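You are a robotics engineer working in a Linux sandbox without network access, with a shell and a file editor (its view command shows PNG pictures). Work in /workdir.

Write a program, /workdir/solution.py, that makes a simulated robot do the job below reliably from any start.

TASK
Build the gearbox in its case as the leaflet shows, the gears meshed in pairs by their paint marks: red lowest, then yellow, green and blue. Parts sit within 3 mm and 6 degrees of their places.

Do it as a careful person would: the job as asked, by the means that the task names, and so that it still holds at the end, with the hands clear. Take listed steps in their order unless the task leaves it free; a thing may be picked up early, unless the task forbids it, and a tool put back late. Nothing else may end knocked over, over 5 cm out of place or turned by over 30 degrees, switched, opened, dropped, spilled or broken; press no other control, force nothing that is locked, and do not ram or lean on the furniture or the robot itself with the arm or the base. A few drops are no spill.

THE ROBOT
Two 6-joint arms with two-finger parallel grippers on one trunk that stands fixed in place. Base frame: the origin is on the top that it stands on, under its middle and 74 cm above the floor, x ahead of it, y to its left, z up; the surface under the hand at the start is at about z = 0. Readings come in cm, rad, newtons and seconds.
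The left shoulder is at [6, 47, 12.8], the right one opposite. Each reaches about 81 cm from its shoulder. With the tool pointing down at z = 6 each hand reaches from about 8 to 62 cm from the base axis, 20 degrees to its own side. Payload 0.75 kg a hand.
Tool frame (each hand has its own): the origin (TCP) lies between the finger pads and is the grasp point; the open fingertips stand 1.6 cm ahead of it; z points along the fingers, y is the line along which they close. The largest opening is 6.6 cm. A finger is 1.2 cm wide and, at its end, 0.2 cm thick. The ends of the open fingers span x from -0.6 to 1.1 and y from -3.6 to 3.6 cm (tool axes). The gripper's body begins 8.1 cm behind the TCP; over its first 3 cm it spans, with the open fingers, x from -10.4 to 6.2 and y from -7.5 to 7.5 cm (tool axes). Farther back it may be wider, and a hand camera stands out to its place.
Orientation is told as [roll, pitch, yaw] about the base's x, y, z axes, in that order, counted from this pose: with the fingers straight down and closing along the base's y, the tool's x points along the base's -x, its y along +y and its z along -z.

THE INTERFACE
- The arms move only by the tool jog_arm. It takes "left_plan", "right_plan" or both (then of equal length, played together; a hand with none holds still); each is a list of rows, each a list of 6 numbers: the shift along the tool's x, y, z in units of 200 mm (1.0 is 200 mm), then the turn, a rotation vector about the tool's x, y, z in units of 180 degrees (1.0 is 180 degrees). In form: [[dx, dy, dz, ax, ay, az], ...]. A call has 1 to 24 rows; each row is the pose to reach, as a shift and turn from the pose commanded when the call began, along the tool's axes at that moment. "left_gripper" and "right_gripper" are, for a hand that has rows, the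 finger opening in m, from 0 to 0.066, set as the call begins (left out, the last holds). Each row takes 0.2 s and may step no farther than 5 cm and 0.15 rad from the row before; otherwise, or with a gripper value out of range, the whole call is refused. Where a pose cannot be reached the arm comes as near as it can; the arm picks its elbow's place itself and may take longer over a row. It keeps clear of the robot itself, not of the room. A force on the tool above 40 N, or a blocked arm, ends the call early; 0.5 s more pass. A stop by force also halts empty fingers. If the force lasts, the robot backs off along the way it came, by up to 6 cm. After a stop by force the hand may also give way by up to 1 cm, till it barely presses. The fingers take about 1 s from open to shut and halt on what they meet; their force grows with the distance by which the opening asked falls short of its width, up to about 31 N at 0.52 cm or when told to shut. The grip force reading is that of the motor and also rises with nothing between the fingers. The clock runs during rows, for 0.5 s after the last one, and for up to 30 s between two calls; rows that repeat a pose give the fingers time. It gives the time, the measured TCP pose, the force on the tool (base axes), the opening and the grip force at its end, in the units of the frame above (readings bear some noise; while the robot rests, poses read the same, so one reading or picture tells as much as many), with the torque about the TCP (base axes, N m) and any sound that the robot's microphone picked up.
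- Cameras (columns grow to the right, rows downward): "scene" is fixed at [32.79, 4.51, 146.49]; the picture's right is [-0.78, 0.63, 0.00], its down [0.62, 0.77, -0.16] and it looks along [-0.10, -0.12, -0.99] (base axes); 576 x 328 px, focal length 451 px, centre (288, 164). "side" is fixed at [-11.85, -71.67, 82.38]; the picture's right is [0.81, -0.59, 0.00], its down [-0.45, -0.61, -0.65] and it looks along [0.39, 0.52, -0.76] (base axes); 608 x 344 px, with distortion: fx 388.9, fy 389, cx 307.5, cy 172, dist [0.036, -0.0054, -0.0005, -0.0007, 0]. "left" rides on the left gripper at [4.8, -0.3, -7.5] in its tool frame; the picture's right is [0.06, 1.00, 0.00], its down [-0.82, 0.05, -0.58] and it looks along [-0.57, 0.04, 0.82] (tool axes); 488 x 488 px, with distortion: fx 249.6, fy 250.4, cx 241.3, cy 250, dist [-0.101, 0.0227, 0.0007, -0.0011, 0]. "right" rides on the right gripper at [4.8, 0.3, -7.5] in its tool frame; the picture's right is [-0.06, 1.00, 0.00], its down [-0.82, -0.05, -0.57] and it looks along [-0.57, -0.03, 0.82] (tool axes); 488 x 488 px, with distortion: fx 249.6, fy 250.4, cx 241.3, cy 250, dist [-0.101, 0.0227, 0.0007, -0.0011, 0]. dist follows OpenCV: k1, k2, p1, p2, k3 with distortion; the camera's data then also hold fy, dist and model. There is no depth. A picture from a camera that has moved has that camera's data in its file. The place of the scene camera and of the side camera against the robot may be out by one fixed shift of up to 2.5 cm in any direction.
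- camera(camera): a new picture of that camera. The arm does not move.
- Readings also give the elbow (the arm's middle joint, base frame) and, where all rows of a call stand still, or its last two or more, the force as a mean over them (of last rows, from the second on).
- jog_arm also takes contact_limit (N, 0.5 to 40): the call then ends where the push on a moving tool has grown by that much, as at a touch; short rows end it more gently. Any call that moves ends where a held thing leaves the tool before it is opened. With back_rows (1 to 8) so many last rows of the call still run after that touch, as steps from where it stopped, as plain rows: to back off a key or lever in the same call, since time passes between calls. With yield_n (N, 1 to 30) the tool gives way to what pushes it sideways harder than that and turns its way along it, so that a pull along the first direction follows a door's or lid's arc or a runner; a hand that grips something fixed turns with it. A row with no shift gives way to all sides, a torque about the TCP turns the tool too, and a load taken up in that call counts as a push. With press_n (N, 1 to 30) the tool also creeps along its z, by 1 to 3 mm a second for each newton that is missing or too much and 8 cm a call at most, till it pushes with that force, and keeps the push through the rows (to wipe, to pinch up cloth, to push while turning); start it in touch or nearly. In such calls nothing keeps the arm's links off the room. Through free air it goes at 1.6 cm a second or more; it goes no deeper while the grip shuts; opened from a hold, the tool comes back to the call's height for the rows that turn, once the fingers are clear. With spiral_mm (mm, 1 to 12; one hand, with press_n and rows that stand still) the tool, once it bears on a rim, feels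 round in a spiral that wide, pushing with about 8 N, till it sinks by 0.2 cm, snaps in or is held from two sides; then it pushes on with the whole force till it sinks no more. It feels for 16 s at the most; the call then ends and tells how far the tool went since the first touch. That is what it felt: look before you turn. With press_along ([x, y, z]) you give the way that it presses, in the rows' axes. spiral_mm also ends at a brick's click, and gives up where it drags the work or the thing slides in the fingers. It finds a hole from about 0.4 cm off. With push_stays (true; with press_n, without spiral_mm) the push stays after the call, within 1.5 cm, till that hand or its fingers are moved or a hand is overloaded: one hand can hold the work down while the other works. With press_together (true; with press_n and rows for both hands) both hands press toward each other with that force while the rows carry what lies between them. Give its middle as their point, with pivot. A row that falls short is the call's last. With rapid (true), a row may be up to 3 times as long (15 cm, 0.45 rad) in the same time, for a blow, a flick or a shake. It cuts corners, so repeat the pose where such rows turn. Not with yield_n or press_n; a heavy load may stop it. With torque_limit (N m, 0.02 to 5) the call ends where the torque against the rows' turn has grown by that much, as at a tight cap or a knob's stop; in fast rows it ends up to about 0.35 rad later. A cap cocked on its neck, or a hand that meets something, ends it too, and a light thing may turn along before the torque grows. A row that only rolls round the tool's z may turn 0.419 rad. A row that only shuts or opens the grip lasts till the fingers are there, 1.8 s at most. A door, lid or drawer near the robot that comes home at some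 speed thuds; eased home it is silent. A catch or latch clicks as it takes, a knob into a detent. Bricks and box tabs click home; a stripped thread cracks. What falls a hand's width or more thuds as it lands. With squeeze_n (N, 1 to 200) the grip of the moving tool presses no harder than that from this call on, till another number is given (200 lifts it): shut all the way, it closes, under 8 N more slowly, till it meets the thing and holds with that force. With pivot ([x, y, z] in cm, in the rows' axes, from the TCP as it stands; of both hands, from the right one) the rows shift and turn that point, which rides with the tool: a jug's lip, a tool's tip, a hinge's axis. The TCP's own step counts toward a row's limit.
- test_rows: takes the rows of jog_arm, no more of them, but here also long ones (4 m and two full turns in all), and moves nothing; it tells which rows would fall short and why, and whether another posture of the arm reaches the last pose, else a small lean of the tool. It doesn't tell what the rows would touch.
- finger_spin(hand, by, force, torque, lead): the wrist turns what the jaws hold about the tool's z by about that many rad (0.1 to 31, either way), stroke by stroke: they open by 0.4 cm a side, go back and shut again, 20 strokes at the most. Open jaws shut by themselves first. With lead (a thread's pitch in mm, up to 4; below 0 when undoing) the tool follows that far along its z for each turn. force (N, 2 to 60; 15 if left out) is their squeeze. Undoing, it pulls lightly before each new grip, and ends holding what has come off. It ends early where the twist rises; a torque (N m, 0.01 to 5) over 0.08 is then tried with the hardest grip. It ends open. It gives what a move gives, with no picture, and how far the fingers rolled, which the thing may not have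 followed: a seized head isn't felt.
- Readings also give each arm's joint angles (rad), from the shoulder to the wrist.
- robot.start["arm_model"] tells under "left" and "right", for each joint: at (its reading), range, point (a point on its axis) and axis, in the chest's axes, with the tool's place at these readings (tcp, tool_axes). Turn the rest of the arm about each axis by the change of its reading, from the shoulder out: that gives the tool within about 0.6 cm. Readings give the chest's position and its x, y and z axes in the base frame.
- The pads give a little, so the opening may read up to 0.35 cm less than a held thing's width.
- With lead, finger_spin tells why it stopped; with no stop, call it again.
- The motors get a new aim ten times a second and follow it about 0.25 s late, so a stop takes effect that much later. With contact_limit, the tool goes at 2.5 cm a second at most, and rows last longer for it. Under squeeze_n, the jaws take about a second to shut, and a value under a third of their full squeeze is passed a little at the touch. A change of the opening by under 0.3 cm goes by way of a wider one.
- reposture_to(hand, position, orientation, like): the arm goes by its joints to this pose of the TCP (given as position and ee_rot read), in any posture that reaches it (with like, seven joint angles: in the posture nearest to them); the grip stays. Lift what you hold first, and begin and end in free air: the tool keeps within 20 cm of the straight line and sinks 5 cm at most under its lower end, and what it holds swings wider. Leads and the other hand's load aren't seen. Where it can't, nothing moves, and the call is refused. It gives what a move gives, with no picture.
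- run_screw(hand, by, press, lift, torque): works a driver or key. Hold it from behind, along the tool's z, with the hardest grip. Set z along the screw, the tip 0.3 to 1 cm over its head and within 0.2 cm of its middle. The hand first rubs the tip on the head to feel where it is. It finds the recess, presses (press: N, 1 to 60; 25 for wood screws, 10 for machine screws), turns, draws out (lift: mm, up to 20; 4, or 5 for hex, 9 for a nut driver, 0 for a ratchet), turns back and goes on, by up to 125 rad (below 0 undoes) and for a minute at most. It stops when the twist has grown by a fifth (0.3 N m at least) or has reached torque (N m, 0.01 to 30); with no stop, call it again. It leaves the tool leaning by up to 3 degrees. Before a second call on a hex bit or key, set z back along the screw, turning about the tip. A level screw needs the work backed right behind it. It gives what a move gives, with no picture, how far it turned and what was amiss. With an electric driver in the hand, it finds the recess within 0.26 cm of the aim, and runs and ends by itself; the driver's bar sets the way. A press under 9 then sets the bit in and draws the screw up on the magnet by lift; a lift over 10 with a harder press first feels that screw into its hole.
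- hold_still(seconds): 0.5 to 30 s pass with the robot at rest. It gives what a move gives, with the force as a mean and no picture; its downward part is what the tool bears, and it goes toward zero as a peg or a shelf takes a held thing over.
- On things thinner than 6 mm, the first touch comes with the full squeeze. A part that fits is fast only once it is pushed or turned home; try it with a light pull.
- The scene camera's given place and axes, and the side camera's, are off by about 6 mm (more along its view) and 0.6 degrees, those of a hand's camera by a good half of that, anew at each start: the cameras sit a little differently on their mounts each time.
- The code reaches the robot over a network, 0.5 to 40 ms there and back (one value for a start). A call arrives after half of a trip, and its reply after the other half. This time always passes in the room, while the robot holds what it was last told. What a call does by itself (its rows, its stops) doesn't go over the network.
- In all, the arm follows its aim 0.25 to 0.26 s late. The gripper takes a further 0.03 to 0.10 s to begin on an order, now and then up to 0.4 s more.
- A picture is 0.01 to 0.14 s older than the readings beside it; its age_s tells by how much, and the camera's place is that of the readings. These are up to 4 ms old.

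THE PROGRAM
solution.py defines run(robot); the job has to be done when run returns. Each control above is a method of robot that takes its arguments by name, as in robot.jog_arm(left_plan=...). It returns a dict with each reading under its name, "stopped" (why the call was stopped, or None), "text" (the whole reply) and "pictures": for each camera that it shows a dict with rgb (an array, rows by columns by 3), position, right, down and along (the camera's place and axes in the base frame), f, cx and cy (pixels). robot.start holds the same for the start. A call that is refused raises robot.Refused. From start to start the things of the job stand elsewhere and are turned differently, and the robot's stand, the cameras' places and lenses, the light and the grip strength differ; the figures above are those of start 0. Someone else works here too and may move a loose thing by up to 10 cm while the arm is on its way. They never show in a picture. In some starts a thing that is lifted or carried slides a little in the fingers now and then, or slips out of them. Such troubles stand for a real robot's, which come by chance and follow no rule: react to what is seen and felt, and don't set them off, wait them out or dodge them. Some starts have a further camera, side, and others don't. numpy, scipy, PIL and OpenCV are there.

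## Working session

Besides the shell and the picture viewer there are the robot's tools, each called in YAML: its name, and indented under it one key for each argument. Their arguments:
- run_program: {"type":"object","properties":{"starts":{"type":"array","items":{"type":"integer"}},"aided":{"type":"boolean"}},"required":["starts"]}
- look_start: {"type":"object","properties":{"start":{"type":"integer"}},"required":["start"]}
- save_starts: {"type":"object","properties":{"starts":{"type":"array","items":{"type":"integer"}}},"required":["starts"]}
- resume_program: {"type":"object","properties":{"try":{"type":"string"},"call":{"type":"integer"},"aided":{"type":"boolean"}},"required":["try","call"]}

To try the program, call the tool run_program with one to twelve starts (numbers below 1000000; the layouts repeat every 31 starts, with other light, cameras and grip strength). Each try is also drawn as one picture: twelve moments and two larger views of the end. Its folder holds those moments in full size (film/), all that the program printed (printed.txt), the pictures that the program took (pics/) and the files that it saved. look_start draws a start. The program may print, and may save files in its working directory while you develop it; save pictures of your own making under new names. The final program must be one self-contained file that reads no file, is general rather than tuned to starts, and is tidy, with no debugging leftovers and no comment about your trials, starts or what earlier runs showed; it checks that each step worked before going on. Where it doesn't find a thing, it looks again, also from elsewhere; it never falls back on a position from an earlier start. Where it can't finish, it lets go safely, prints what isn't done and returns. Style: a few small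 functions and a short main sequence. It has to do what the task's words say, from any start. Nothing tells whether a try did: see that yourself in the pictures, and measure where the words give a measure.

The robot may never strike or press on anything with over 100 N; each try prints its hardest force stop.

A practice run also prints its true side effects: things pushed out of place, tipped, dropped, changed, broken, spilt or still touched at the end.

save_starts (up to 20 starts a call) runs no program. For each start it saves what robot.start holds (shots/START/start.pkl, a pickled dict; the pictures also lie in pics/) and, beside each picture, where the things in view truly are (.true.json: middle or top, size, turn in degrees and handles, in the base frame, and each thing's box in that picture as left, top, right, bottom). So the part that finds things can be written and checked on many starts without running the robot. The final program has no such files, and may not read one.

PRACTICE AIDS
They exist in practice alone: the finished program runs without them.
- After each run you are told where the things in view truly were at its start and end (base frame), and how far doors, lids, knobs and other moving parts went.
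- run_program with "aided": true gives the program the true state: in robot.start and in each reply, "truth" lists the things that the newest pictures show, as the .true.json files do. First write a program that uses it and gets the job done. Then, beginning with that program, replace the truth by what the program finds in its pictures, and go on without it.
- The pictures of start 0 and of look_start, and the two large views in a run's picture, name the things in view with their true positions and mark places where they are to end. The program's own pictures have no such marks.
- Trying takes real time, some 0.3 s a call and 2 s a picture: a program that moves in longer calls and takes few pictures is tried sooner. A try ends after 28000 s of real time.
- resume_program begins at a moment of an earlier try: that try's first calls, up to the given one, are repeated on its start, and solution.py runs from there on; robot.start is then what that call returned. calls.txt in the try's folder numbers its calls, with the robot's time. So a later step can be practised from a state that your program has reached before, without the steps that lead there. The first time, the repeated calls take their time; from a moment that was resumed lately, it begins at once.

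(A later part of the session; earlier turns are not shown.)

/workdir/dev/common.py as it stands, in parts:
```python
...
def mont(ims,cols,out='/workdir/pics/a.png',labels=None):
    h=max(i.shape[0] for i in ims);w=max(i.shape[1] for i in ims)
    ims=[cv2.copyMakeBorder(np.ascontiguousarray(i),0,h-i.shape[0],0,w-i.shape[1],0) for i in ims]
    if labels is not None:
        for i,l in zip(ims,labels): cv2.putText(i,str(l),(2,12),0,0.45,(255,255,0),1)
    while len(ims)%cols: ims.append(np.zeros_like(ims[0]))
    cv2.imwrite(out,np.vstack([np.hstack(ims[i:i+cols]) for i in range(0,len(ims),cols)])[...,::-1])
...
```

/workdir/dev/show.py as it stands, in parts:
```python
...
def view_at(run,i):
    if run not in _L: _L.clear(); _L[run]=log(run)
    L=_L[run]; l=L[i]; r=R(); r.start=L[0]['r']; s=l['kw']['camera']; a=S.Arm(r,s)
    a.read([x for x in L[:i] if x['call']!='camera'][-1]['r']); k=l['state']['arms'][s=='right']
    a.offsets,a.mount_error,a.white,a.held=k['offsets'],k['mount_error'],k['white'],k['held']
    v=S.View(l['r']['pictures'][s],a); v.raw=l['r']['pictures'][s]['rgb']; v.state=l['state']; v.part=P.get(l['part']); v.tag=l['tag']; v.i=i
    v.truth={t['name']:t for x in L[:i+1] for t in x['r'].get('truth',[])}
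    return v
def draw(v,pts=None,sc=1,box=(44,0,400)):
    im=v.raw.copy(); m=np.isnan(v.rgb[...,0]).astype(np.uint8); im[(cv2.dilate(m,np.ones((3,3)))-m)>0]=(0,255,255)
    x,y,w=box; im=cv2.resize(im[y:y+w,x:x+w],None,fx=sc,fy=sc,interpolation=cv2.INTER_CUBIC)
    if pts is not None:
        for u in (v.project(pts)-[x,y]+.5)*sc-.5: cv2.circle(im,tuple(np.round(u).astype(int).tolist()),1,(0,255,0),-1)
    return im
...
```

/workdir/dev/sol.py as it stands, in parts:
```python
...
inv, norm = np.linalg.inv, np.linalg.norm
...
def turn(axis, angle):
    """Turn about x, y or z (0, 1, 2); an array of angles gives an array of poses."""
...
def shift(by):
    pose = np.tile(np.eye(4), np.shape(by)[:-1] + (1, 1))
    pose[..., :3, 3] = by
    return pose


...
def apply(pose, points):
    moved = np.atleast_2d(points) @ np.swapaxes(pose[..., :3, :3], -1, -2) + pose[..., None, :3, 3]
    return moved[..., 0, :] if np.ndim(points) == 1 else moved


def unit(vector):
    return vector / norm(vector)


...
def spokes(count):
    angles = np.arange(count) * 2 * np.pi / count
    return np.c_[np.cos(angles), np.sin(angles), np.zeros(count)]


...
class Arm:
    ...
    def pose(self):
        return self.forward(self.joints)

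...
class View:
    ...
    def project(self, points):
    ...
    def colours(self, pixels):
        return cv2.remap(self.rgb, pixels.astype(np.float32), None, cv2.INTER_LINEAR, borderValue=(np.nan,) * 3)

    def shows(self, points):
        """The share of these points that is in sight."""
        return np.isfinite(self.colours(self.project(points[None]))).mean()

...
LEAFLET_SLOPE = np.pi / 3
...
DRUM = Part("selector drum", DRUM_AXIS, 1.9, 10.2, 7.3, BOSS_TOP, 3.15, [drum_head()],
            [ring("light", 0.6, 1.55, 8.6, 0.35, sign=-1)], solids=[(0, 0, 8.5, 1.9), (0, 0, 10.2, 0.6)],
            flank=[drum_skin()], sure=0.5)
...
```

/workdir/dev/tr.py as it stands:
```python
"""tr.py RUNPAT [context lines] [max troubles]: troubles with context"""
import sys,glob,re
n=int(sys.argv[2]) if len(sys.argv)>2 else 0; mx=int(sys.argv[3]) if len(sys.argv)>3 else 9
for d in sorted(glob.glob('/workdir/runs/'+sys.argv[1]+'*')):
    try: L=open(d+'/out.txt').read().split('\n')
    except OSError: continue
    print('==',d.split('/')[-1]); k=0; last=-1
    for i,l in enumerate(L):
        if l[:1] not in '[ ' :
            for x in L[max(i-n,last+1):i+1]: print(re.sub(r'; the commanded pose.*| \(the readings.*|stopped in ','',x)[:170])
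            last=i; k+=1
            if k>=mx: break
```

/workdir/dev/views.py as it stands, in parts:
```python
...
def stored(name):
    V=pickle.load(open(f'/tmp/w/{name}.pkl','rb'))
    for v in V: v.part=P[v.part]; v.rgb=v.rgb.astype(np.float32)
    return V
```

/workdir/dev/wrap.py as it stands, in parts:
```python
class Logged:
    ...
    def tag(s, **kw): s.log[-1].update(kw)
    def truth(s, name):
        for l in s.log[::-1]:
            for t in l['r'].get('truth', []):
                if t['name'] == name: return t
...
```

```bash
cd /workdir/dev; for r in 55 61 45; do echo == $r; sed -n '/===== selector/,/===== bearing/p' ../runs/021_start$r/out.txt | cut -c1-200; done; python3 tr.py 021_start55 0; python3 tr.py 021_start61 10 1; python3 tr.py 021_start31 5 1
```

```text
== 55
[600 1012s] ===== selector drum T[67.2, 29.2, 1.9] tilt 90 z[-0.4, 4.1]
[660 1071s] doubts [[64.0, 31.0, 2.0], [-2.0, 8.0, 2.0], [51.0, -49.0, 2.0], [44.0, -11.0, 2.0]] stock; off: [('sd', array([71.82, 27.56,  1.9 ]))]
[686 1146s] doubts [[64.0, 31.0, 2.0], [-6.0, -5.0, 2.0], [51.0, -49.0, 2.0], [44.0, -11.0, 2.0]] stock; off: [('sd', array([72.13, 31.33,  1.9 ]))]
[686 1146s] plan left lean 0.9 roll -1.6 cost 8.1 home
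      see hover 0.27 [-0.36 -0.05  0.36] 
The selector drum: it is no longer where it was.
[751 1243s] doubts [[-2.0, 8.0, 2.0], [64.0, 31.0, 2.0], [51.0, -49.0, 2.0], [50.0, -24.0, 2.0]] stock; off: [('sd', None)]
[780 1326s] doubts [[66.0, 29.0, 2.0], [51.0, -49.0, 2.0], [-6.0, -4.0, 2.0], [-4.0, -18.0, 2.0]] stock; off: [('sd', array([71.98, 28.42,  1.9 ]))]
[780 1326s] plan left lean 0.9 roll -1.6 cost 7.5 home
      see hover 0.62 [ 0.37  0.06 -0.19] 
[787 1368s]   settle 2 [-0.07  0.11  0.03] T[67.2, 29.2, 1.9] tilt 90 z[-0.4, 4.1]
      see hover 0.66 [-0.14  0.01  0.15] 
[790 1372s]   settle 1 [-0.06 -0.06 -0.06] T[67.2, 29.2, 1.9] tilt 90 z[-0.4, 4.1]
      see hover 0.58 [ 0.11 -0.01 -0.05] 
[792 1373s]   closed 3.72 T[67.2, 29.1, 1.9] tilt 90 z[-0.4, 4.1]
      see hover 0.54 [-0.01 -0.   -0.04] 
      see hover 0.67 [ 0.26 -0.04 -0.12] [ 0.    0.13 -0.01]
      see fit 0.73 [-0.03  0.01 -0.08] 
      see fit 0.73 [0.   0.   0.01] [ 0.   -0.02 -0.  ]
[803 1396s]   settle 5 [-0.04  0.07 -0.41] T[47.7, 1.5, 11.0] tilt 171 z[5.6, 16.4]
[817 1424s]   sink [2.29 1.43 1.6  1.56 0.99 1.15 1.   1.14 0.97 1.06 0.97 0.96 0.95] T[47.8, 1.6, 9.8] tilt 169 z[4.3, 15.3]
      see fit 0.65 [-0.13 -0.02 -0.09] 
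      see fit 0.7 [-0.1  -0.01  0.05] [ 0.   -0.08 -0.  ]
[821 1428s]   settle 1 [ 0.02 -0.06  0.32] T[47.7, 1.2, 11.7] tilt 173 z[6.3, 17.0]
[831 1448s]   sink [1.99 2.19 1.86 1.55 1.21 1.07 1.09 1.02 1.02] T[47.5, 0.7, 9.8] tilt 171 z[4.4, 15.1]
      see fit 0.66 [-0.18  0.01 -0.11] 
      see fit 0.7 [-0.13  0.02 -0.03] [ 0.   -0.05  0.  ]
[835 1452s]   settle 1 [-0.01  0.02  0.13] T[47.7, 1.4, 11.5] tilt 172 z[6.1, 16.9]
[846 1474s]   sink [2.24 2.14 1.56 1.25 1.22 1.05 1.08 1.04 1.03 1.04] T[47.6, 0.9, 9.8] tilt 172 z[4.4, 15.1]
      see fit 0.67 [-0.09 -0.01 -0.06] 
      see fit 0.69 [-0.08 -0.01 -0.04] [-0.   -0.03  0.  ]
[850 1478s]   settle 1 [-0.12 -0.03  0.04] T[47.9, 1.4, 11.4] tilt 172 z[6.1, 16.8]
[860 1498s]   sink [2.57 1.91 1.54 1.37 1.04 1.04 1.05 1.04 1.04] T[47.7, 1.0, 9.8] tilt 173 z[4.5, 15.1]
      see fit 0.67 [-0.07  0.   -0.01] 
      see fit 0.68 [-0.04  0.01 -0.  ] [-0.   -0.03  0.  ]
[865 1504s]   settle 2 [0.09 0.06 0.  ] T[47.9, 1.8, 11.4] tilt 171 z[6.0, 16.8]
[876 1526s]   sink [2.07 1.54 1.49 1.1  1.01 1.02 1.03 1.02 0.02 0.01] T[47.8, 1.9, 8.8] tilt 165 z[3.3, 14.4]
      see fit 0.13 [ 0.01  0.38 -0.19] 
      see fit 0.14 [-0.04  0.44  0.61] [ 0.    0.04 -0.  ]
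[879 1528s]   closed 0.0 T[43.8, 6.3, 5.2] tilt 90 z[2.9, 7.4]
The selector drum: it is not in the fingers.
[941 1590s] doubts [[51.0, -49.0, 2.0], [-7.0, -1.0, 2.0], [0.0, 8.0, 2.0], [50.0, -24.0, 2.0]] stock; off: [('sd', array([-13.23,   1.5 ,   1.9 ]))]
[970 1686s] doubts [[51.0, -49.0, 2.0], [-6.0, 15.0, 2.0], [0.0, -16.0, 2.0], [-2.0, -23.0, 2.0]] stock; off: [('sd', None)]
The selector drum: it is nowhere to be seen.
== 61
[639 1060s] ===== selector drum T[28.5, 20.7, 5.1] tilt 0 z[0.0, 10.2]
[639 1060s] plan left lean -0.0 roll -1.0 cost 0.6 home
      see hover 0.86 [ 0.14 -0.06 -0.16] 
[645 1072s]   settle 1 [-0.18 -0.01  0.11] T[28.5, 20.7, 5.1] tilt 0 z[0.0, 10.2]
      see hover 0.85 [-0.   -0.01  0.04] 
[648 1075s]   settle 1 [-0.04  0.01  0.05] T[28.5, 20.7, 5.1] tilt 0 z[0.0, 10.2]
      see hover 0.77 [-0.05 -0.    0.1 ] 
[650 1076s]   closed 3.69 T[28.5, 20.7, 5.1] tilt 1 z[0.0, 10.2]
      see hover 0.71 [-0.    0.06 -0.03] 
      see hover 0.75 [ 0.05  0.06 -0.18] [-0.   -0.08 -0.  ]
      see fit 0.76 [0.   0.03 0.01] 
      see fit 0.76 [ 0.02  0.03 -0.01] [0. 0. 0.]
[659 1091s]   settle 4 [-0.02 -0.02  0.23] T[32.1, 0.7, 11.3] tilt 4 z[6.0, 16.6]
[669 1111s]   sink [2.55 2.05 1.8  1.73 1.39 1.39 1.4  1.4  1.39] T[32.1, 0.8, 9.8] tilt 4 z[4.5, 15.1]
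      see fit 0.76 [ 0.03 -0.   -0.05] 
      see fit 0.76 [ 0.02 -0.01 -0.04] [ 0.    0.01 -0.  ]
[673 1115s]   settle 1 [ 0.01  0.08 -0.16] T[32.2, 0.8, 10.9] tilt 5 z[5.6, 16.2]
[684 1137s]   sink [2.19 2.13 2.02 1.43 1.63 1.36 1.36 1.34 1.33 1.34] T[32.1, 0.9, 10.0] tilt 5 z[4.7, 15.3]
      see fit 0.75 [-0.   -0.    0.01] 
      see fit 0.75 [-0.01 -0.    0.03] [ 0.    0.01 -0.  ]
[688 1141s]   settle 1 [ 0.04 -0.05  0.21] T[32.2, 0.7, 11.3] tilt 5 z[6.0, 16.6]
[697 1159s]   sink [2.31 2.3  1.75 1.64 1.65 1.66 1.66 1.66] T[32.1, 1.0, 9.8] tilt 4 z[4.5, 15.1]
      see fit 0.8 [-0.01 -0.01 -0.3 ] 
      see fit 0.81 [-0.04 -0.03 -0.23] [ 0.    0.02 -0.  ]
[701 1163s]   settle 1 [ 0.04 -0.05 -0.06] T[32.4, 0.7, 11.0] tilt 4 z[5.7, 16.3]
[711 1183s]   sink [2.38 1.87 1.76 1.67 1.33 1.35 1.34 1.32 1.32] T[32.4, 0.8, 9.8] tilt 4 z[4.5, 15.1]
      see fit 0.79 [-0.01  0.    0.02] 
      see fit 0.79 [-0.01  0.    0.01] [ 0.    0.02 -0.  ]
[715 1187s]   settle 1 [-0.04 -0.05  0.08] T[32.1, 1.0, 11.1] tilt 5 z[5.8, 16.4]
[724 1204s]   sink [2.28 2.04 1.5  1.51 1.38 1.37 1.36 1.38] T[32.2, 1.0, 9.8] tilt 4 z[4.5, 15.1]
      see fit 0.79 [-0.    0.   -0.01] 
      see fit 0.79 [-0.01 -0.01  0.01] [ 0.    0.02 -0.  ]
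[728 1208s]   settle 1 [0.07 0.06 0.12] T[32.0, 0.8, 11.2] tilt 4 z[5.9, 16.5]
[737 1226s]   sink [2.19 1.64 1.86 1.44 1.38 1.4  1.37 1.37] T[31.9, 0.7, 9.8] tilt 4 z[4.5, 15.1]
      see fit 0.79 [-0.   -0.   -0.01] 
      see fit 0.8 [-0.01 -0.01  0.02] [ 0.    0.01 -0.  ]
[741 1230s]   settle 1 [-0.    0.03 -0.06] T[32.2, 0.6, 11.0] tilt 5 z[5.7, 16.3]
[750 1248s]   sink [1.91 2.1  1.81 1.37 1.36 1.35 1.36 1.37] T[32.1, 0.4, 9.8] tilt 4 z[4.5, 15.1]
The selector drum: it does not go home.
[758 1262s]   settle 2 [0.03 0.06 0.02] T[26.8, 24.0, 6.4] tilt 5 z[1.1, 11.7]
[764 1274s]   sink [1.89 1.48 1.07 0.82 0.82] T[26.7, 24.0, 5.1] tilt 5 z[-0.2, 10.4]
[766 1276s] plan left lean -0.0 roll -1.0 cost 0.6 home
      see hover 0.13 [-0.64 -0.22  0.12] 
The selector drum: it is no longer where it was.
[830 1338s] doubts [[24.0, 16.0, 2.0], [79.0, -18.0, 2.0], [66.0, -55.0, 2.0], [53.0, -37.0, 2.0]] stock; off: [('sd', array([22.25, 13.34,  1.9 ]))]
[854 1404s] doubts [[24.0, 16.0, 2.0], [66.0, -56.0, 2.0], [53.0, -37.0, 2.0], [-5.0, -5.0, 2.0]] stock; off: [('sd', array([22.14, 13.43,  1.9 ]))]
[854 1404s] plan left lean 0.5 roll -1.4 cost 2.5 home
      see hover 0.55 [ 0.49 -0.13 -0.12] 
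[862 1450s]   settle 2 [ 0.15 -0.15  0.08] T[24.2, 18.2, 1.9] tilt 90 z[-0.8, 4.6]
      see hover 0.64 [-0.15  0.02 -0.01] 
[866 1455s]   settle 2 [ 0.04 -0.07 -0.  ] T[24.2, 18.2, 1.9] tilt 90 z[-0.8, 4.6]
      see hover 0.64 [0.08 0.05 0.03] 
[868 1456s]   closed 3.72 T[24.2, 18.2, 1.9] tilt 90 z[-0.8, 4.6]
      see hover 0.68 [-0.76 -0.01  0.18] 
      see hover 0.78 [-0.02  0.03 -0.07] [ 0.   -0.14  0.02]
      see fit 0.74 [ 0.01 -0.01 -0.02] 
      see fit 0.79 [ 0.09 -0.   -0.05] [0.   0.13 0.01]
[878 1476s]   settle 4 [-0.02  0.03  0.07] T[32.5, 0.8, 11.2] tilt 179 z[6.1, 16.4]
[886 1492s]   sink [2.48 2.01 1.79 1.39 0.72 0.01 0.01] T[32.6, 0.9, 8.5] tilt 179 z[3.4, 13.7]
      see fit 0.84 [-0.05 -0.02 -0.03] 
      see fit 0.84 [-0.05 -0.02 -0.03] [-0.   -0.02  0.  ]
[889 1494s] DONE sd T[32.6, 0.8, 8.5] tilt 180 z[3.4, 13.6]
[889 1494s] ===== bearing plate T[54.3, -36.5, 0.5] tilt 0 z[0.0, 0.9]
== 45
[589 1018s] ===== selector drum T[36.3, 36.9, 5.1] tilt 0 z[0.0, 10.2]
[589 1018s] plan left lean -0.1 roll -0.0 cost 0.0 RELAY
      see hover 0.88 [ 0.03 -0.04 -0.07] 
[596 1036s]   settle 2 [-0.12  0.03  0.04] T[36.3, 36.9, 5.1] tilt 0 z[0.0, 10.2]
      see hover 0.87 [ 0.05  0.01 -0.01] 
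[599 1039s]   settle 1 [ 0.02 -0.02  0.05] T[36.3, 36.9, 5.1] tilt 0 z[0.0, 10.2]
      see hover 0.73 [-0.09 -0.    0.15] 
[601 1041s]   closed 3.72 T[36.3, 36.9, 5.1] tilt 0 z[0.0, 10.2]
      see hover 0.68 [-0.03  0.05  0.04] 
      see hover 0.72 [ 0.11  0.06 -0.24] [-0.   -0.11  0.  ]
[607 1052s]   settle 2 [-0.07 -0.08 -0.26] T[16.8, 2.9, 6.2] tilt 7 z[0.9, 11.5]
[612 1061s]   sink [1.58 1.27 0.78 0.77] T[16.9, 2.9, 5.1] tilt 7 z[-0.2, 10.4]
[614 1064s] plan right lean -0.0 roll 0.8 cost 0.6 home
      see hover 0.21 [-0.01 -0.47 -0.51] 
The selector drum: it is no longer where it was.
[680 1138s] doubts [[18.0, -3.0, 2.0], [32.0, 59.0, 2.0], [61.0, 59.0, 2.0], [58.0, -35.0, 2.0]] stock; off: [('sd', array([17.72,  1.95,  1.9 ]))]
[706 1204s] doubts [[16.0, 38.0, 2.0], [18.0, -3.0, 2.0], [4.0, 34.0, 2.0], [58.0, -35.0, 2.0]] stock; off: [('sd', array([17.76,  1.89,  1.9 ]))]
[706 1204s] plan right lean 0.8 roll 1.3 cost 3.3 home
      see hover 0.73 [ 0.25 -0.03 -0.12] 
[712 1244s]   settle 1 [0.03 0.08 0.04] T[18.2, -2.9, 1.9] tilt 90 z[-0.2, 4.1]
      see hover 0.63 [0.05 0.01 0.  ] 
[716 1250s]   settle 2 [ 0.03 -0.04 -0.05] T[18.2, -2.9, 1.9] tilt 90 z[-0.2, 4.1]
      see hover 0.72 [-0.09 -0.    0.05] 
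[718 1251s]   closed 3.72 T[18.2, -2.9, 1.9] tilt 90 z[-0.3, 4.1]
      see hover 0.74 [-0.05  0.01 -0.03] 
      see hover 0.77 [-0.08  0.01 -0.03] [ 0.   -0.05 -0.  ]
      see fit 0.83 [ 0.02  0.03 -0.06] 
      see fit 0.86 [-0.    0.01 -0.15] [ 0.    0.06 -0.  ]
[727 1271s]   settle 3 [-0.02 -0.03 -0.08] T[42.7, -9.2, 10.8] tilt 1 z[5.6, 15.9]
[734 1284s]   sink [ 2.22  1.66  1.35  0.87  0.02 -0.05] T[42.6, -9.2, 8.2] tilt 0 z[3.1, 13.3]
      see fit 0.88 [ 0.08 -0.03 -0.06] 
      see fit 0.88 [ 0.08 -0.04 -0.08] [-0. -0.  0.]
[737 1287s] DONE sd T[42.6, -9.2, 8.2] tilt 0 z[3.1, 13.3]
[737 1287s] ===== bearing plate T[52.9, -45.2, 0.5] tilt 0 z[0.0, 0.9]
== 021_start55
The selector drum: it is no longer where it was.
The selector drum: it is not in the fingers.
The selector drum: it is nowhere to be seen.
== 021_start61
[36 65s] case [26.62 -0.32]
[96 128s] doubts [] stock; off: []
[96 128s] ===== small ball bearing T[19.1, 42.2, 0.6] tilt 0 z[0.0, 1.1]
[96 128s] plan left lean 0.3 roll -0.5 cost 0.7 home
      see hover 0.98 [ 0.03  0.07 -0.06] 
[102 168s]   settle 1 [ 0.14 -0.03  0.13] T[19.1, 42.2, 0.6] tilt 0 z[0.0, 1.1]
      see hover 0.98 [0.   0.01 0.01] 
[105 171s]   settle 1 [0.01 0.07 0.07] T[19.1, 42.2, 0.6] tilt 0 z[0.0, 1.1]
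      see hover 0.98 [-0.02 -0.02  0.01] 
[107 172s]   closed 3.38 T[19.1, 42.3, 0.6] tilt 0 z[0.0, 1.1]
The small ball bearing: it is not in the fingers.
== 021_start31
[479 798s]   sink [ 4.28  3.97  3.5   3.22  2.82  1.84  0.92  0.03 -0.01] T[32.0, -12.2, 11.2] tilt 1 z[10.3, 12.1]
[481 800s] DONE bog T[32.0, -12.2, 11.2] tilt 0 z[10.3, 12.0]
[481 800s] ===== blue marked input gear T[7.8, 21.5, 0.9] tilt 0 z[0.0, 1.7]
[481 800s] plan left lean -0.5 roll 0.6 cost 1.4 home
      see hover 0.0 [ 0. -0. -0.] 
The blue marked input gear: it is no longer where it was.
```

```bash
cd /workdir/dev; cat slide.py show.py views.py store.py x4.py; python3 slide.py 021 0.7
```

```text
"""slide.py RUNPAT: jumps of the true part pose in the tool frame between calls, and drops"""
from views import *
for run in runs(sys.argv[1]+'*'):
    L=log(run); r=R(); r.start=L[0]['r']; arms={s:S.Arm(r,s) for s in ('left','right')}; T={}; prev=None; hold=False; out=[]; ff=[]; n=0
    for i,l in enumerate(L):
        seen={t['name']:t for t in l['r'].get('truth',[])}; T.update(seen)
        if 'state' in l: st=l['state']
        if 'begin' in l: part=P[l['begin']]
        if l['call']!='jog_arm': continue
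        kw=l['kw']; s='left' if 'left_plan' in kw else 'right'; A=arms[s]; A.read(l['r'])
        if s+'_gripper' in kw: hold=kw[s+'_gripper']==0 and A.width>0.5; prev=None; k0=i; n+=hold
        if not hold or part.name not in seen: continue
        A.offsets=st['arms'][s=='right']['offsets']; t=seen[part.name]; c=S.apply(S.inv(A.pose),np.array(t['centre'])); ff.append(l['r'][s+'_finger_force'])
        rows=len(kw[s+'_plan'])
        if prev is not None and (np.linalg.norm(c-prev[0])>float(sys.argv[2]) or abs(t['tilt']-prev[1])>4) and (len(sys.argv)>3 or rows!=8 or l['r']['stopped']):
            out.append(f"   {i}(+{i-k0}) {part.name[:20]} rows {rows} d {np.round(c-prev[0],1)} tilt {prev[1]}>{t['tilt']} foot {t['foot_top_z'][0]} w {A.width} {(l['r']['stopped'] or '')[11:56]}")
        prev=c,t['tilt']
        if l['r']['stopped'] and 'left the tool' in l['r']['stopped']: hold=False
    print(run,'grip',np.median(ff),'holds',n); print('\n'.join(out[:7]))
"""show.py RUN:i ... : raw pictures with the finger mask outline and the model's points."""
from common import *; import sol as S, sys
class R: pass
P={p.name:p for p in S.PARTS}
_L={}
def view_at(run,i):
    if run not in _L: _L.clear(); _L[run]=log(run)
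    L=_L[run]; l=L[i]; r=R(); r.start=L[0]['r']; s=l['kw']['camera']; a=S.Arm(r,s)
    a.read([x for x in L[:i] if x['call']!='camera'][-1]['r']); k=l['state']['arms'][s=='right']
    a.offsets,a.mount_error,a.white,a.held=k['offsets'],k['mount_error'],k['white'],k['held']
    v=S.View(l['r']['pictures'][s],a); v.raw=l['r']['pictures'][s]['rgb']; v.state=l['state']; v.part=P.get(l['part']); v.tag=l['tag']; v.i=i
    v.truth={t['name']:t for x in L[:i+1] for t in x['r'].get('truth',[])}
    return v
def draw(v,pts=None,sc=1,box=(44,0,400)):
    im=v.raw.copy(); m=np.isnan(v.rgb[...,0]).astype(np.uint8); im[(cv2.dilate(m,np.ones((3,3)))-m)>0]=(0,255,255)
    x,y,w=box; im=cv2.resize(im[y:y+w,x:x+w],None,fx=sc,fy=sc,interpolation=cv2.INTER_CUBIC)
    if pts is not None:
        for u in (v.project(pts)-[x,y]+.5)*sc-.5: cv2.circle(im,tuple(np.round(u).astype(int).tolist()),1,(0,255,0),-1)
    return im
if __name__=='__main__':
    ims=[];lab=[]
    for a in sys.argv[1:]:
        run,ii=a.split(':')
        for i in ii.split(','):
            v=view_at(run,int(i)); ims.append(draw(v)); lab.append(f'{run} {i} {v.tag}')
    mont(ims,min(4,len(ims)),labels=lab)
"""collect(runs, pred) -> cached list of views"""
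from show import *
import os
def collect(run):
    p=f'/tmp/views_{run}.pkl'
    L=log(run); out=[]
    for i,l in enumerate(L):
        if l['call']=='camera' and l.get('part') and l.get('tag') not in ('survey','case','close',None): 
            v=view_at(run,i); v.run=run; out.append(v)
    return out
def runs(pat): return sorted(os.path.basename(p) for p in glob.glob('/workdir/runs/'+pat) if os.path.exists(p+'/log.pkl'))
def stored(name):
    V=pickle.load(open(f'/tmp/w/{name}.pkl','rb'))
    for v in V: v.part=P[v.part]; v.rgb=v.rgb.astype(np.float32)
    return V
"""store.py name runpat[,runpat] word[,word]"""
from views import *
out=[]
for pat in sys.argv[2].split(','):
  for run in runs(pat+'*'):
    out+=[v for v in collect(run) if any(w in v.part.name for w in sys.argv[3].split(','))]
for v in out: v.part=v.part.name; v.arm.robot=None; v.rgb=v.rgb.astype(np.float16)
pickle.dump(out,open(f'/tmp/w/{sys.argv[1]}.pkl','wb')); print(len(out))
from views import *
from sol import *
import time
V=stored(sys.argv[1]); rows={}; t0=time.time()
for v in V[::int(sys.argv[2])]:
    p=v.part; t=v.truth[p.name]
    if t['tilt']>40 or v.tag=='after' and ('gear' in p.name): continue
    held=p.name not in v.state['places'] or v.tag=='after'
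    pose=v.tool@v.arm.held if held else v.state['places'][p.name]
    s,q=measure(v,p,pose) if held else locate(v,p,pose,0.8)
    h={'gear':1.7,'washer':0.3}.get(p.name.split()[-1],p.height)
    dz=apply(q,np.r_[PLATE_MIDDLE*(p is PLATE)*.7,h/2])[2]-t['centre'][2]; tl=np.degrees(np.arccos(min(q[2,2],1)))
    rows.setdefault((p.name.split()[-1],v.tag,held),[]).append((s,dz,tl-t['tilt']))
    if s<0.6 or abs(dz)>0.3 or abs(tl-t['tilt'])>3: print(v.run,v.i,p.name[:12],v.tag,held,'%.2f dz %+.2f tilt %.1f'%(s,dz,tl),t['tilt'])
for k,r in rows.items():
    r=np.array(r); print(k,len(r),'s',np.percentile(r[:,0],[0,10,50]).round(2),'dz %.2f±%.2f'%(r[:,1].mean(),r[:,1].std()),'tilt %.1f±%.1f'%(r[:,2].mean(),r[:,2].std()))
print(time.time()-t0)
021_start31 grip 31.9 holds 16

021_start33 grip 32.9 holds 16
   144(+3) large ball bearing rows 24 d [6.  1.1 9.2] tilt 1>180 foot 0.0 w 0.0 row 12 (right hand): the held thing left the 
   356(+1) red marked output ge rows 5 d [1.8 1.  2.9] tilt 0>0 foot 0.0 w 3.48 
   615(+1) blue marked output g rows 5 d [1.  0.1 2.4] tilt 0>12 foot -0.2 w 2.82 
   616(+2) blue marked output g rows 1 d [ -6.9 -53.5  21.1] tilt 12>0 foot 0.0 w 5.48 row 1 (right hand): the held thing left the t
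   780(+22) small shaft washer rows 1 d [-4.2 51.4  7.9] tilt 40>40 foot 15.5 w 4.84 
   781(+23) small shaft washer rows 23 d [  4.  -51.5  -7.7] tilt 40>40 foot 2.7 w 2.53 
021_start34 grip 31.0 holds 7
   318(+3) yellow marked output rows 21 d [ 8.2 -6.5  8.8] tilt 1>29 foot -0.7 w 0.0 row 13 (right hand): the held thing left the 
021_start35 grip 32.9 holds 17
   470(+3) blue marked output g rows 16 d [ 7.1 -1.5 11.2] tilt 1>0 foot 0.0 w 0.0 row 9 (right hand): the held thing left the t
   735(+3) bearing plate rows 19 d [-0.4 -0.7  0.1] tilt 1>2 foot 19.3 w 2.79 
021_start36 grip nan holds 0

021_start37 grip 27.9 holds 17
   113(+3) small ball bearing rows 13 d [8.1 0.3 8.7] tilt 1>180 foot 0.0 w 0.0 row 10 (left hand): the held thing left the t
   401(+1) yellow marked output rows 5 d [ 0.3 -1.8  3.4] tilt 0>0 foot 0.0 w 4.91 
   741(+3) selector drum rows 20 d [-0.2  0.1  0.1] tilt 0>5 foot 8.8 w 3.71 
021_start39 grip 32.9 holds 21
   115(+3) small ball bearing rows 24 d [-0.8 -0.3  0. ] tilt 0>1 foot 11.2 w 3.34 
   299(+3) red marked output ge rows 24 d [-0.7  0.4  0.3] tilt 1>1 foot 19.1 w 5.85 
   698(+3) bearing plate rows 24 d [0.1 1.2 0. ] tilt 1>6 foot 19.0 w 2.79 
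   699(+4) bearing plate rows 5 d [ 0.1 -0.  -0. ] tilt 6>0 foot 18.9 w 2.79 
021_start45 grip 28.0 holds 17
   576(+21) large shaft washer rows 11 d [-0.1  0.1 -0.1] tilt 38>3 foot 15.0 w 2.75 
   604(+3) selector drum rows 20 d [-0.3 -0.1 -0.1] tilt 1>6 foot 3.6 w 3.72 
   721(+3) selector drum rows 24 d [ 0.6 -0.4  0.2] tilt 89>57 foot 11.3 w 3.72 
   722(+4) selector drum rows 14 d [-0.3 -0.5  0.1] tilt 57>2 foot 8.2 w 3.72 
021_start47 grip 20.7 holds 1
   119(+3) small ball bearing rows 17 d [ 0.1 -7.7  5.4] tilt 1>8 foot 2.5 w 0.0 row 16 (left hand): the held thing left the t
021_start55 grip 32.9 holds 15
   555(+21) small shaft washer rows 2 d [-0.  0.  0.] tilt 7>1 foot 16.1 w 2.54 
   584(+3) large shaft washer rows 19 d [-0.4  0.6  0. ] tilt 2>1 foot 18.0 w 2.75 
   795(+3) selector drum rows 24 d [0.5 0.5 0.2] tilt 91>145 foot 13.7 w 3.72 
   796(+4) selector drum rows 13 d [-0.   0.4  0.1] tilt 145>171 foot 8.4 w 3.72 
021_start57 grip 33.0 holds 16
   119(+3) small ball bearing rows 24 d [-0.3 -0.7  0.2] tilt 1>0 foot 11.3 w 3.37 
   366(+3) yellow marked input  rows 24 d [-0.3 -0.9  0.2] tilt 1>1 foot 29.0 w 4.03 
   527(+3) small shaft washer rows 20 d [-0.5 -0.5  0.2] tilt 1>1 foot 18.9 w 2.54 
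   620(+3) bearing plate rows 24 d [ 0.1 -0.5  0. ] tilt 1>8 foot 17.8 w 3.27 
021_start61 grip 32.9 holds 18
   108(+1) small ball bearing rows 5 d [-1.1  0.3  3.7] tilt 0>0 foot 0.0 w 0.0 
   350(+3) red marked output ge rows 24 d [0.6 0.9 0.3] tilt 1>4 foot 18.7 w 5.87 
   499(+3) green marked output  rows 24 d [-0.8  0.2 -0.1] tilt 1>1 foot 37.4 w 4.63 
   626(+3) large shaft washer rows 21 d [ 0.3 -0.8  0.2] tilt 0>1 foot 17.7 w 2.75 
   628(+5) large shaft washer rows 2 d [-0. -0. -0.] tilt 1>6 foot 15.1 w 2.75 
   871(+3) selector drum rows 24 d [-0.1  0.4 -0.1] tilt 91>142 foot 11.5 w 3.7 
   872(+4) selector drum rows 13 d [-0.4 -0.2  0.1] tilt 142>172 foot 7.3 w 3.7 
numpy/_core/fromnumeric.py:3860: RuntimeWarning: Mean of empty slice.
  return _methods._mean(a, axis=axis, dtype=dtype,
numpy/_core/_methods.py:144: RuntimeWarning: invalid value encountered in scalar divide
  ret = ret.dtype.type(ret / rcount)
```

```bash
cd /workdir/dev; python3 store.py drum 019,021 drum; cat > x7.py <<'E'
from views import *
from sol import *
V=stored('drum'); 
for run in sorted({v.run for v in V}): print(run,[(v.i,v.tag[:3],v.truth[DRUM.name]['tilt']) for v in V if v.run==run])
E
python3 x7.py
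```

```text
110
019_start32 [(653, 'hov', 0), (657, 'hov', 0), (660, 'hov', 0), (662, 'hov', 0), (666, 'fit', 1), (678, 'aft', 0)]
019_start38 [(541, 'hov', 0), (545, 'hov', 0), (548, 'hov', 0), (550, 'hov', 1), (554, 'fit', 0), (566, 'aft', 0)]
019_start47 [(557, 'hov', 0), (560, 'hov', 0), (566, 'hov', 0), (568, 'hov', 1), (571, 'fit', 1), (583, 'fit', 1), (595, 'fit', 7), (610, 'fit', 17), (623, 'fit', 18), (635, 'fit', 20), (724, 'hov', 90)]
019_start50 [(617, 'hov', 0), (622, 'hov', 0), (628, 'hov', 0), (630, 'hov', 0), (633, 'fit', 0), (644, 'aft', 0)]
021_start31 [(660, 'hov', 0), (664, 'hov', 0), (668, 'hov', 0), (671, 'hov', 2), (674, 'fit', 2), (686, 'aft', 0)]
021_start35 [(683, 'hov', 0), (687, 'hov', 0), (690, 'hov', 0), (693, 'hov', 1), (695, 'fit', 1), (718, 'aft', 0)]
021_start37 [(729, 'hov', 0), (733, 'hov', 0), (737, 'hov', 0), (740, 'hov', 0), (742, 'fit', 5), (767, 'fit', 4), (782, 'fit', 4), (799, 'hov', 90)]
021_start39 [(586, 'hov', 0), (589, 'hov', 0), (593, 'hov', 0), (596, 'hov', 0), (599, 'hov', 1), (602, 'fit', 1), (616, 'aft', 0), (619, 'fit', 0), (632, 'aft', 0), (635, 'fit', 0), (647, 'aft', 0), (650, 'fit', 1), (663, 'aft', 0), (666, 'fit', 1), (683, 'aft', 0)]
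021_start45 [(593, 'hov', 0), (597, 'hov', 0), (600, 'hov', 0), (603, 'hov', 1), (618, 'hov', 90), (710, 'hov', 90), (713, 'hov', 90), (717, 'hov', 90), (720, 'hov', 89), (723, 'fit', 2), (736, 'aft', 0)]
021_start55 [(690, 'hov', 90), (784, 'hov', 90), (788, 'hov', 90), (791, 'hov', 90), (794, 'hov', 91), (797, 'fit', 171), (819, 'fit', 169), (833, 'fit', 171), (848, 'fit', 172), (862, 'fit', 173), (878, 'aft', 90)]
021_start57 [(575, 'hov', 0), (578, 'hov', 0), (581, 'hov', 0), (584, 'hov', 1), (587, 'fit', 2), (604, 'aft', 0)]
021_start61 [(643, 'hov', 0), (646, 'hov', 0), (649, 'hov', 0), (652, 'hov', 1), (654, 'fit', 5), (671, 'fit', 4), (686, 'fit', 5), (699, 'fit', 4), (713, 'fit', 4), (726, 'fit', 4), (739, 'fit', 4), (769, 'hov', 90), (859, 'hov', 90), (863, 'hov', 90), (867, 'hov', 90), (870, 'hov', 91), (873, 'fit', 172), (888, 'aft', 180)]
```

```bash
cd /workdir/dev; cat > x7.py <<'E'
from views import *
from sol import *
V={(v.run[-2:] if v.run[:3]=='021' else v.run,v.i):v for v in stored('drum')}
ims=[];lab=[]
for k in [('61',649),('61',652),('37',740),('39',616),('45',713),('61',863),('55',788),('45',723),('61',873),('61',888),('45',736),('57',584)]:
    v=V[k]; ims.append(draw(v,sc=1,box=(90,60,320))); lab.append(f'{k} {v.tag} {v.truth[DRUM.name]["tilt"]}')
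mont(ims,4,labels=lab)
E
python3 x7.py; sed -n '/===== selector/,/===== bearing/p' ../runs/021_start39/out.txt | cut -c1-200 | head -32
```

```text
[582 960s] ===== selector drum T[16.5, 7.8, 5.1] tilt 0 z[0.0, 10.2]
[582 960s] plan left lean -0.5 roll -0.9 cost 4.5 home
      see hover 0.75 [0.05 0.03 0.  ] 
[588 972s]   settle 1 [-0.03  0.    0.24] T[16.5, 7.8, 5.1] tilt 0 z[0.0, 10.2]
      see hover 0.8 [ 0.22  0.01 -0.2 ] 
[592 977s]   settle 2 [-0.03  0.02  0.03] T[16.5, 7.8, 5.1] tilt 0 z[0.0, 10.2]
      see hover 0.81 [-0.21  0.01  0.28] 
[595 980s]   settle 1 [ 0.01 -0.01 -0.1 ] T[16.5, 7.8, 5.1] tilt 0 z[0.0, 10.2]
      see hover 0.82 [ 0.01 -0.01 -0.03] 
[597 981s]   closed 3.72 T[16.6, 7.8, 5.1] tilt 0 z[0.0, 10.2]
      see hover 0.79 [-0.07  0.06  0.02] 
      see hover 0.79 [ 0.1   0.06 -0.07] [ 0.   -0.02 -0.  ]
      see fit 0.81 [ 0.04 -0.01 -0.03] 
      see fit 0.82 [ 0.1  -0.01 -0.06] [-0.   -0.01 -0.  ]
[606 998s]   settle 3 [-0.03  0.03 -0.07] T[47.3, 0.8, 10.7] tilt 1 z[5.6, 15.9]
[614 1014s]   sink [2.51 2.22 1.82 1.47 1.   0.38 0.25] T[47.4, 0.8, 8.6] tilt 2 z[3.4, 13.8]
      see fit 0.37 [-0.2   0.14  0.22] 
      see fit 0.4 [-0.28  0.1   0.24] [ 0.    0.04 -0.  ]
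[617 1016s]   closed 3.7 T[47.6, 0.8, 8.2] tilt 0 z[3.1, 13.3]
      see fit 0.84 [ 0.29  0.04 -0.39] 
      see fit 0.85 [ 0.35  0.04 -0.43] [ 0.   -0.01  0.  ]
[621 1020s]   settle 1 [-0.04 -0.05 -0.07] T[47.4, 0.7, 10.7] tilt 1 z[5.6, 15.9]
[630 1038s]   sink [2.06 2.07 1.56 1.12 0.59 0.27 0.03 0.01] T[47.6, 0.8, 8.2] tilt 0 z[3.1, 13.3]
      see fit 0.37 [-0.17  0.15  0.23] 
      see fit 0.4 [-0.27  0.12  0.27] [ 0.    0.04 -0.  ]
[633 1040s]   closed 3.7 T[47.6, 0.8, 8.2] tilt 0 z[3.1, 13.3]
      see fit 0.84 [ 0.06  0.05 -0.02] 
      see fit 0.84 [ 0.08  0.04 -0.03] [-0. -0. -0.]
[637 1045s]   settle 1 [0.06 0.07 0.01] T[47.4, 0.8, 10.8] tilt 0 z[5.7, 15.9]
[645 1060s]   sink [2.16 1.94 1.75 1.46 1.04 0.34 0.21] T[47.4, 0.8, 8.4] tilt 2 z[3.2, 13.5]
      see fit 0.36 [ 0.86 -0.08 -0.35] 
      see fit 0.44 [-0.76  0.47  0.11] [ 0.    0.31 -0.  ]
```

View /workdir/pics/a.png

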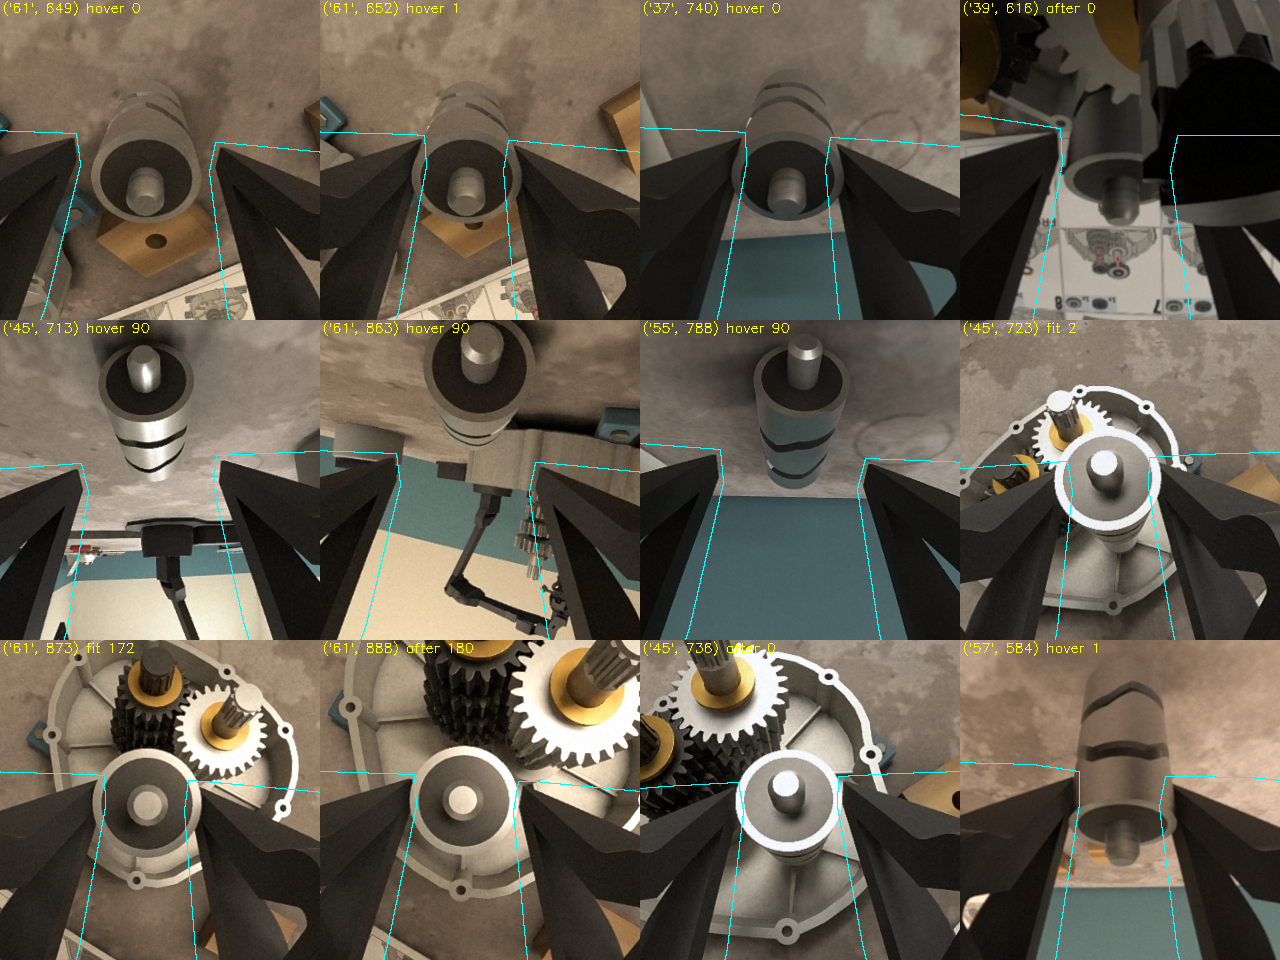

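```bash
cd /workdir/dev; ls -t ../pics | head -40; cat > x7.py <<'E'
from views import *
from sol import *
ims=[];lab=[]
for run in ['021_start36','021_start45','021_start61','021_start55']:
    L=log(run); c=[]
    for i,l in enumerate(L):
        if l['call']=='camera' and l.get('tag') in('close','survey'):
            t=[t for t in l['r'].get('truth',[]) if t['name']==DRUM.name]
            if t and t[0]['tilt']==90:
                v=view_at(run,i); p=np.array(t[0]['centre'])
                if v.shows(p+5*spokes(12))>0.95: c.append((norm(v.pose[:3,3]-p),i,v,p,t[0]))
    for d,i,v,p,t in sorted(c,key=lambda x:x[0])[:4]:
        u=v.project(p[None])[0].astype(int); h=int(1700/d)
        im=np.pad(v.raw,((h,h),(h,h),(0,0)))[u[1]:u[1]+2*h,u[0]:u[0]+2*h]; ims.append(cv2.resize(im,(320,320),interpolation=cv2.INTER_CUBIC)); lab.append(f'{run} {i} d{d:.0f}')
    print(t)
mont(ims,4,labels=lab)
E
python3 x7.py
```

```text
a.png
b.png
m_side.png
m_scene.png
{'name': 'selector drum', 'centre': [49.4, 46.9, 1.9], 'size': [3.8, 3.8, 10.2], 'yaw': -6.0, 'tilt': 90, 'foot_top_z': [-0.8, 4.5]}
{'name': 'selector drum', 'centre': [18.2, -2.9, 1.9], 'size': [3.8, 3.8, 10.2], 'yaw': 13.0, 'tilt': 90, 'foot_top_z': [-0.2, 4.1]}
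{'name': 'selector drum', 'centre': [24.2, 18.2, 1.9], 'size': [3.8, 3.8, 10.2], 'yaw': 157.0, 'tilt': 90, 'foot_top_z': [-0.8, 4.6]}
{'name': 'selector drum', 'centre': [67.2, 29.2, 1.9], 'size': [3.8, 3.8, 10.2], 'yaw': -106.0, 'tilt': 90, 'foot_top_z': [-0.4, 4.1]}
```

View /workdir/pics/a.png

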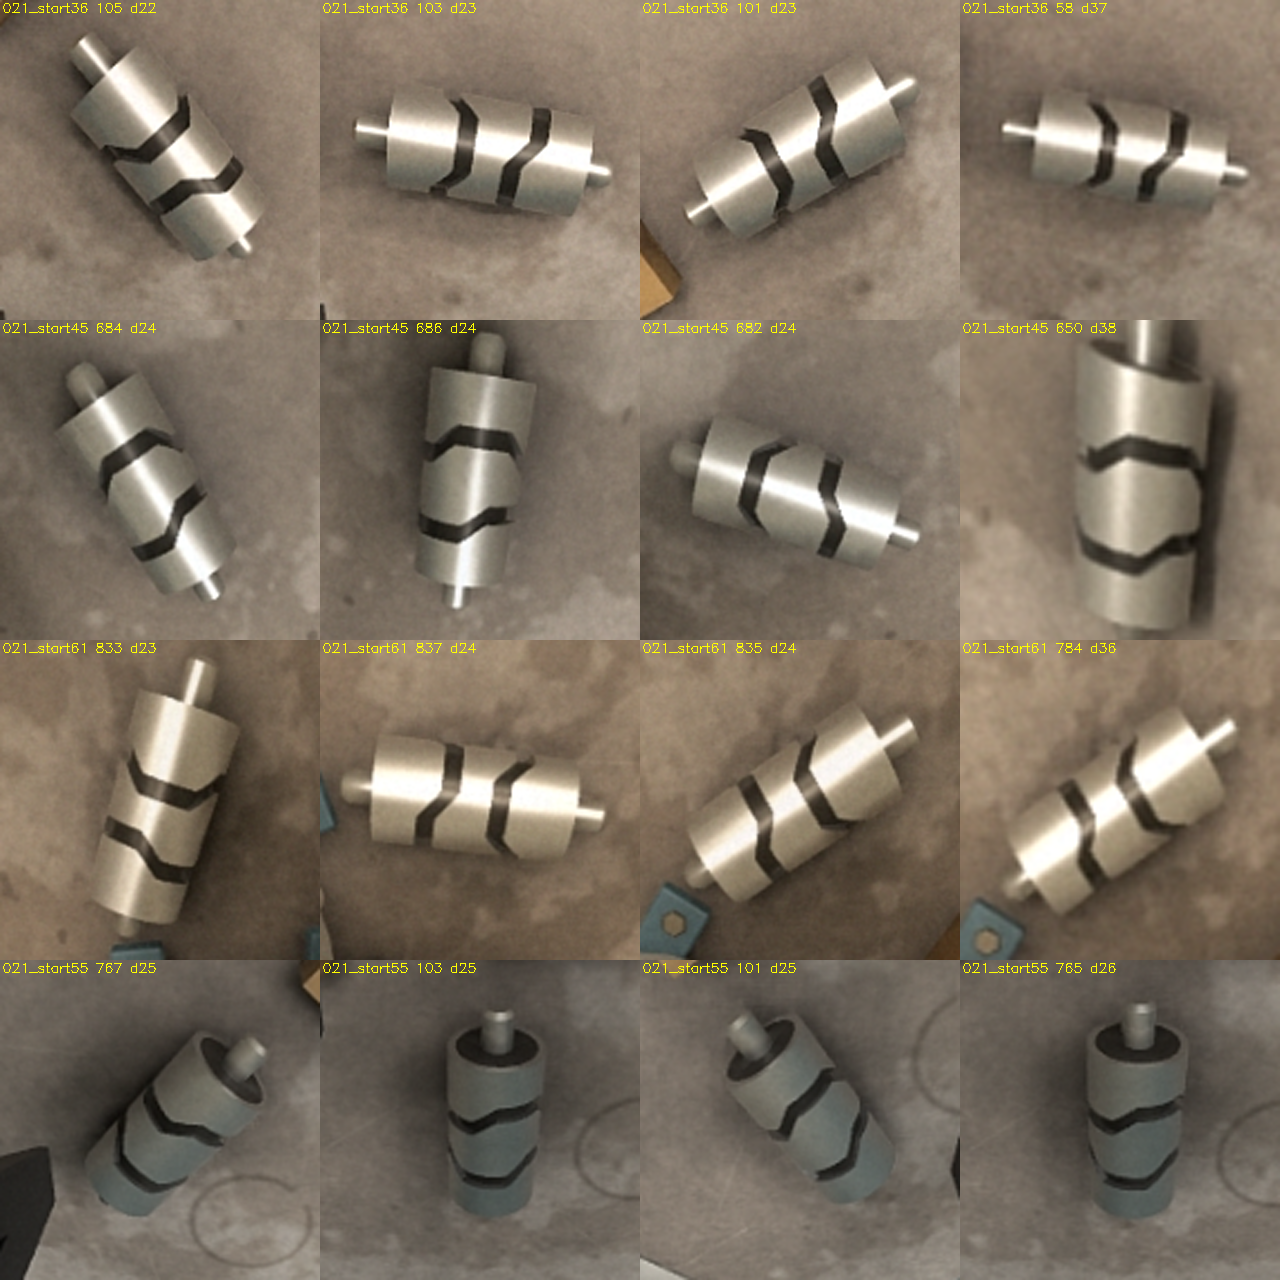

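```bash
cd /workdir/dev; cat > x7.py <<'E'
from views import *
from sol import *
# rectified leaflet from the nearest views
best=[]
for run in ['021_start36','021_start45','021_start61','021_start39','021_start57']:
    L=log(run); lf=[l['state']['leaflet'] for l in L if 'state' in l][-1]
    F=lf@shift(0.5*Z)@turn(1,-LEAFLET_SLOPE)@shift(15*X)
    g=np.stack(np.meshgrid(np.arange(16,-16,-.05),np.arange(22,-22,-.05),[0],indexing='ij'),-1)[:,:,0]
    for i,l in enumerate(L):
        if l['call']=='camera' and 'state' in l:
            v=view_at(run,i); p=apply(F,[-7,-5,0]); 
            if v.shows(apply(F,[-7,-5,0]+5*spokes(12)))>0.95:
                d=v.pose[:3,3]-p; best.append((norm(d)/abs(unit(d)@F[:3,2]),run,i,np.nan_to_num(v.colours(v.project(apply(F,g.reshape(-1,3)).reshape(g.shape))))))
best.sort(key=lambda b:b[0]); print([b[:3] for b in best[:4]])
ims=[np.clip(b[3]*235/np.percentile(b[3],97),0,255).astype(np.uint8) for b in best[:2]]
cv2.imwrite('/workdir/pics/a.png',np.vstack(ims)[...,::-1])
E
python3 x7.py; ls ../runs/00[3-6]*/pics | head -50
```

```text
[(np.float64(24.757446846454194), '021_start39', 632), (np.float64(24.7587257302768), '021_start39', 616), (np.float64(24.96817554471156), '021_start39', 663), (np.float64(25.1273778178776), '021_start39', 647)]
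../runs/003_start5/pics:
000_left.json
000_left.png
000_right.json
000_right.png
000_scene.json
000_scene.png
000_side.json
000_side.png

../runs/004_start0/pics:
000_left.json
000_left.png
000_right.json
000_right.png
000_scene.json
000_scene.png
000_side.json
000_side.png
003_right.json
003_right.png
006_right.json
006_right.png
008_right.json
008_right.png
010_right.json
010_right.png
012_right.json
012_right.png
014_right.json
014_right.png
017_right.json
017_right.png
019_right.json
019_right.png
021_right.json
021_right.png
023_right.json
023_right.png
026_right.json
026_right.png
028_right.json
028_right.png
032_scene.json
032_scene.png
033_side.json
033_side.png

../runs/005_start21/pics:
000_left.json
```

```bash
cd /workdir/dev; python3 - <<'E'
from common import *
fs=sorted(glob.glob('/workdir/runs/004_start0/pics/*right.png'))+['/workdir/start0/pics/000_side.png']
mont([cv2.resize(cv2.imread(f)[...,::-1],(256,256)) for f in fs],5,labels=[f[-13:] for f in fs])
E
```

```text
(no output)
```

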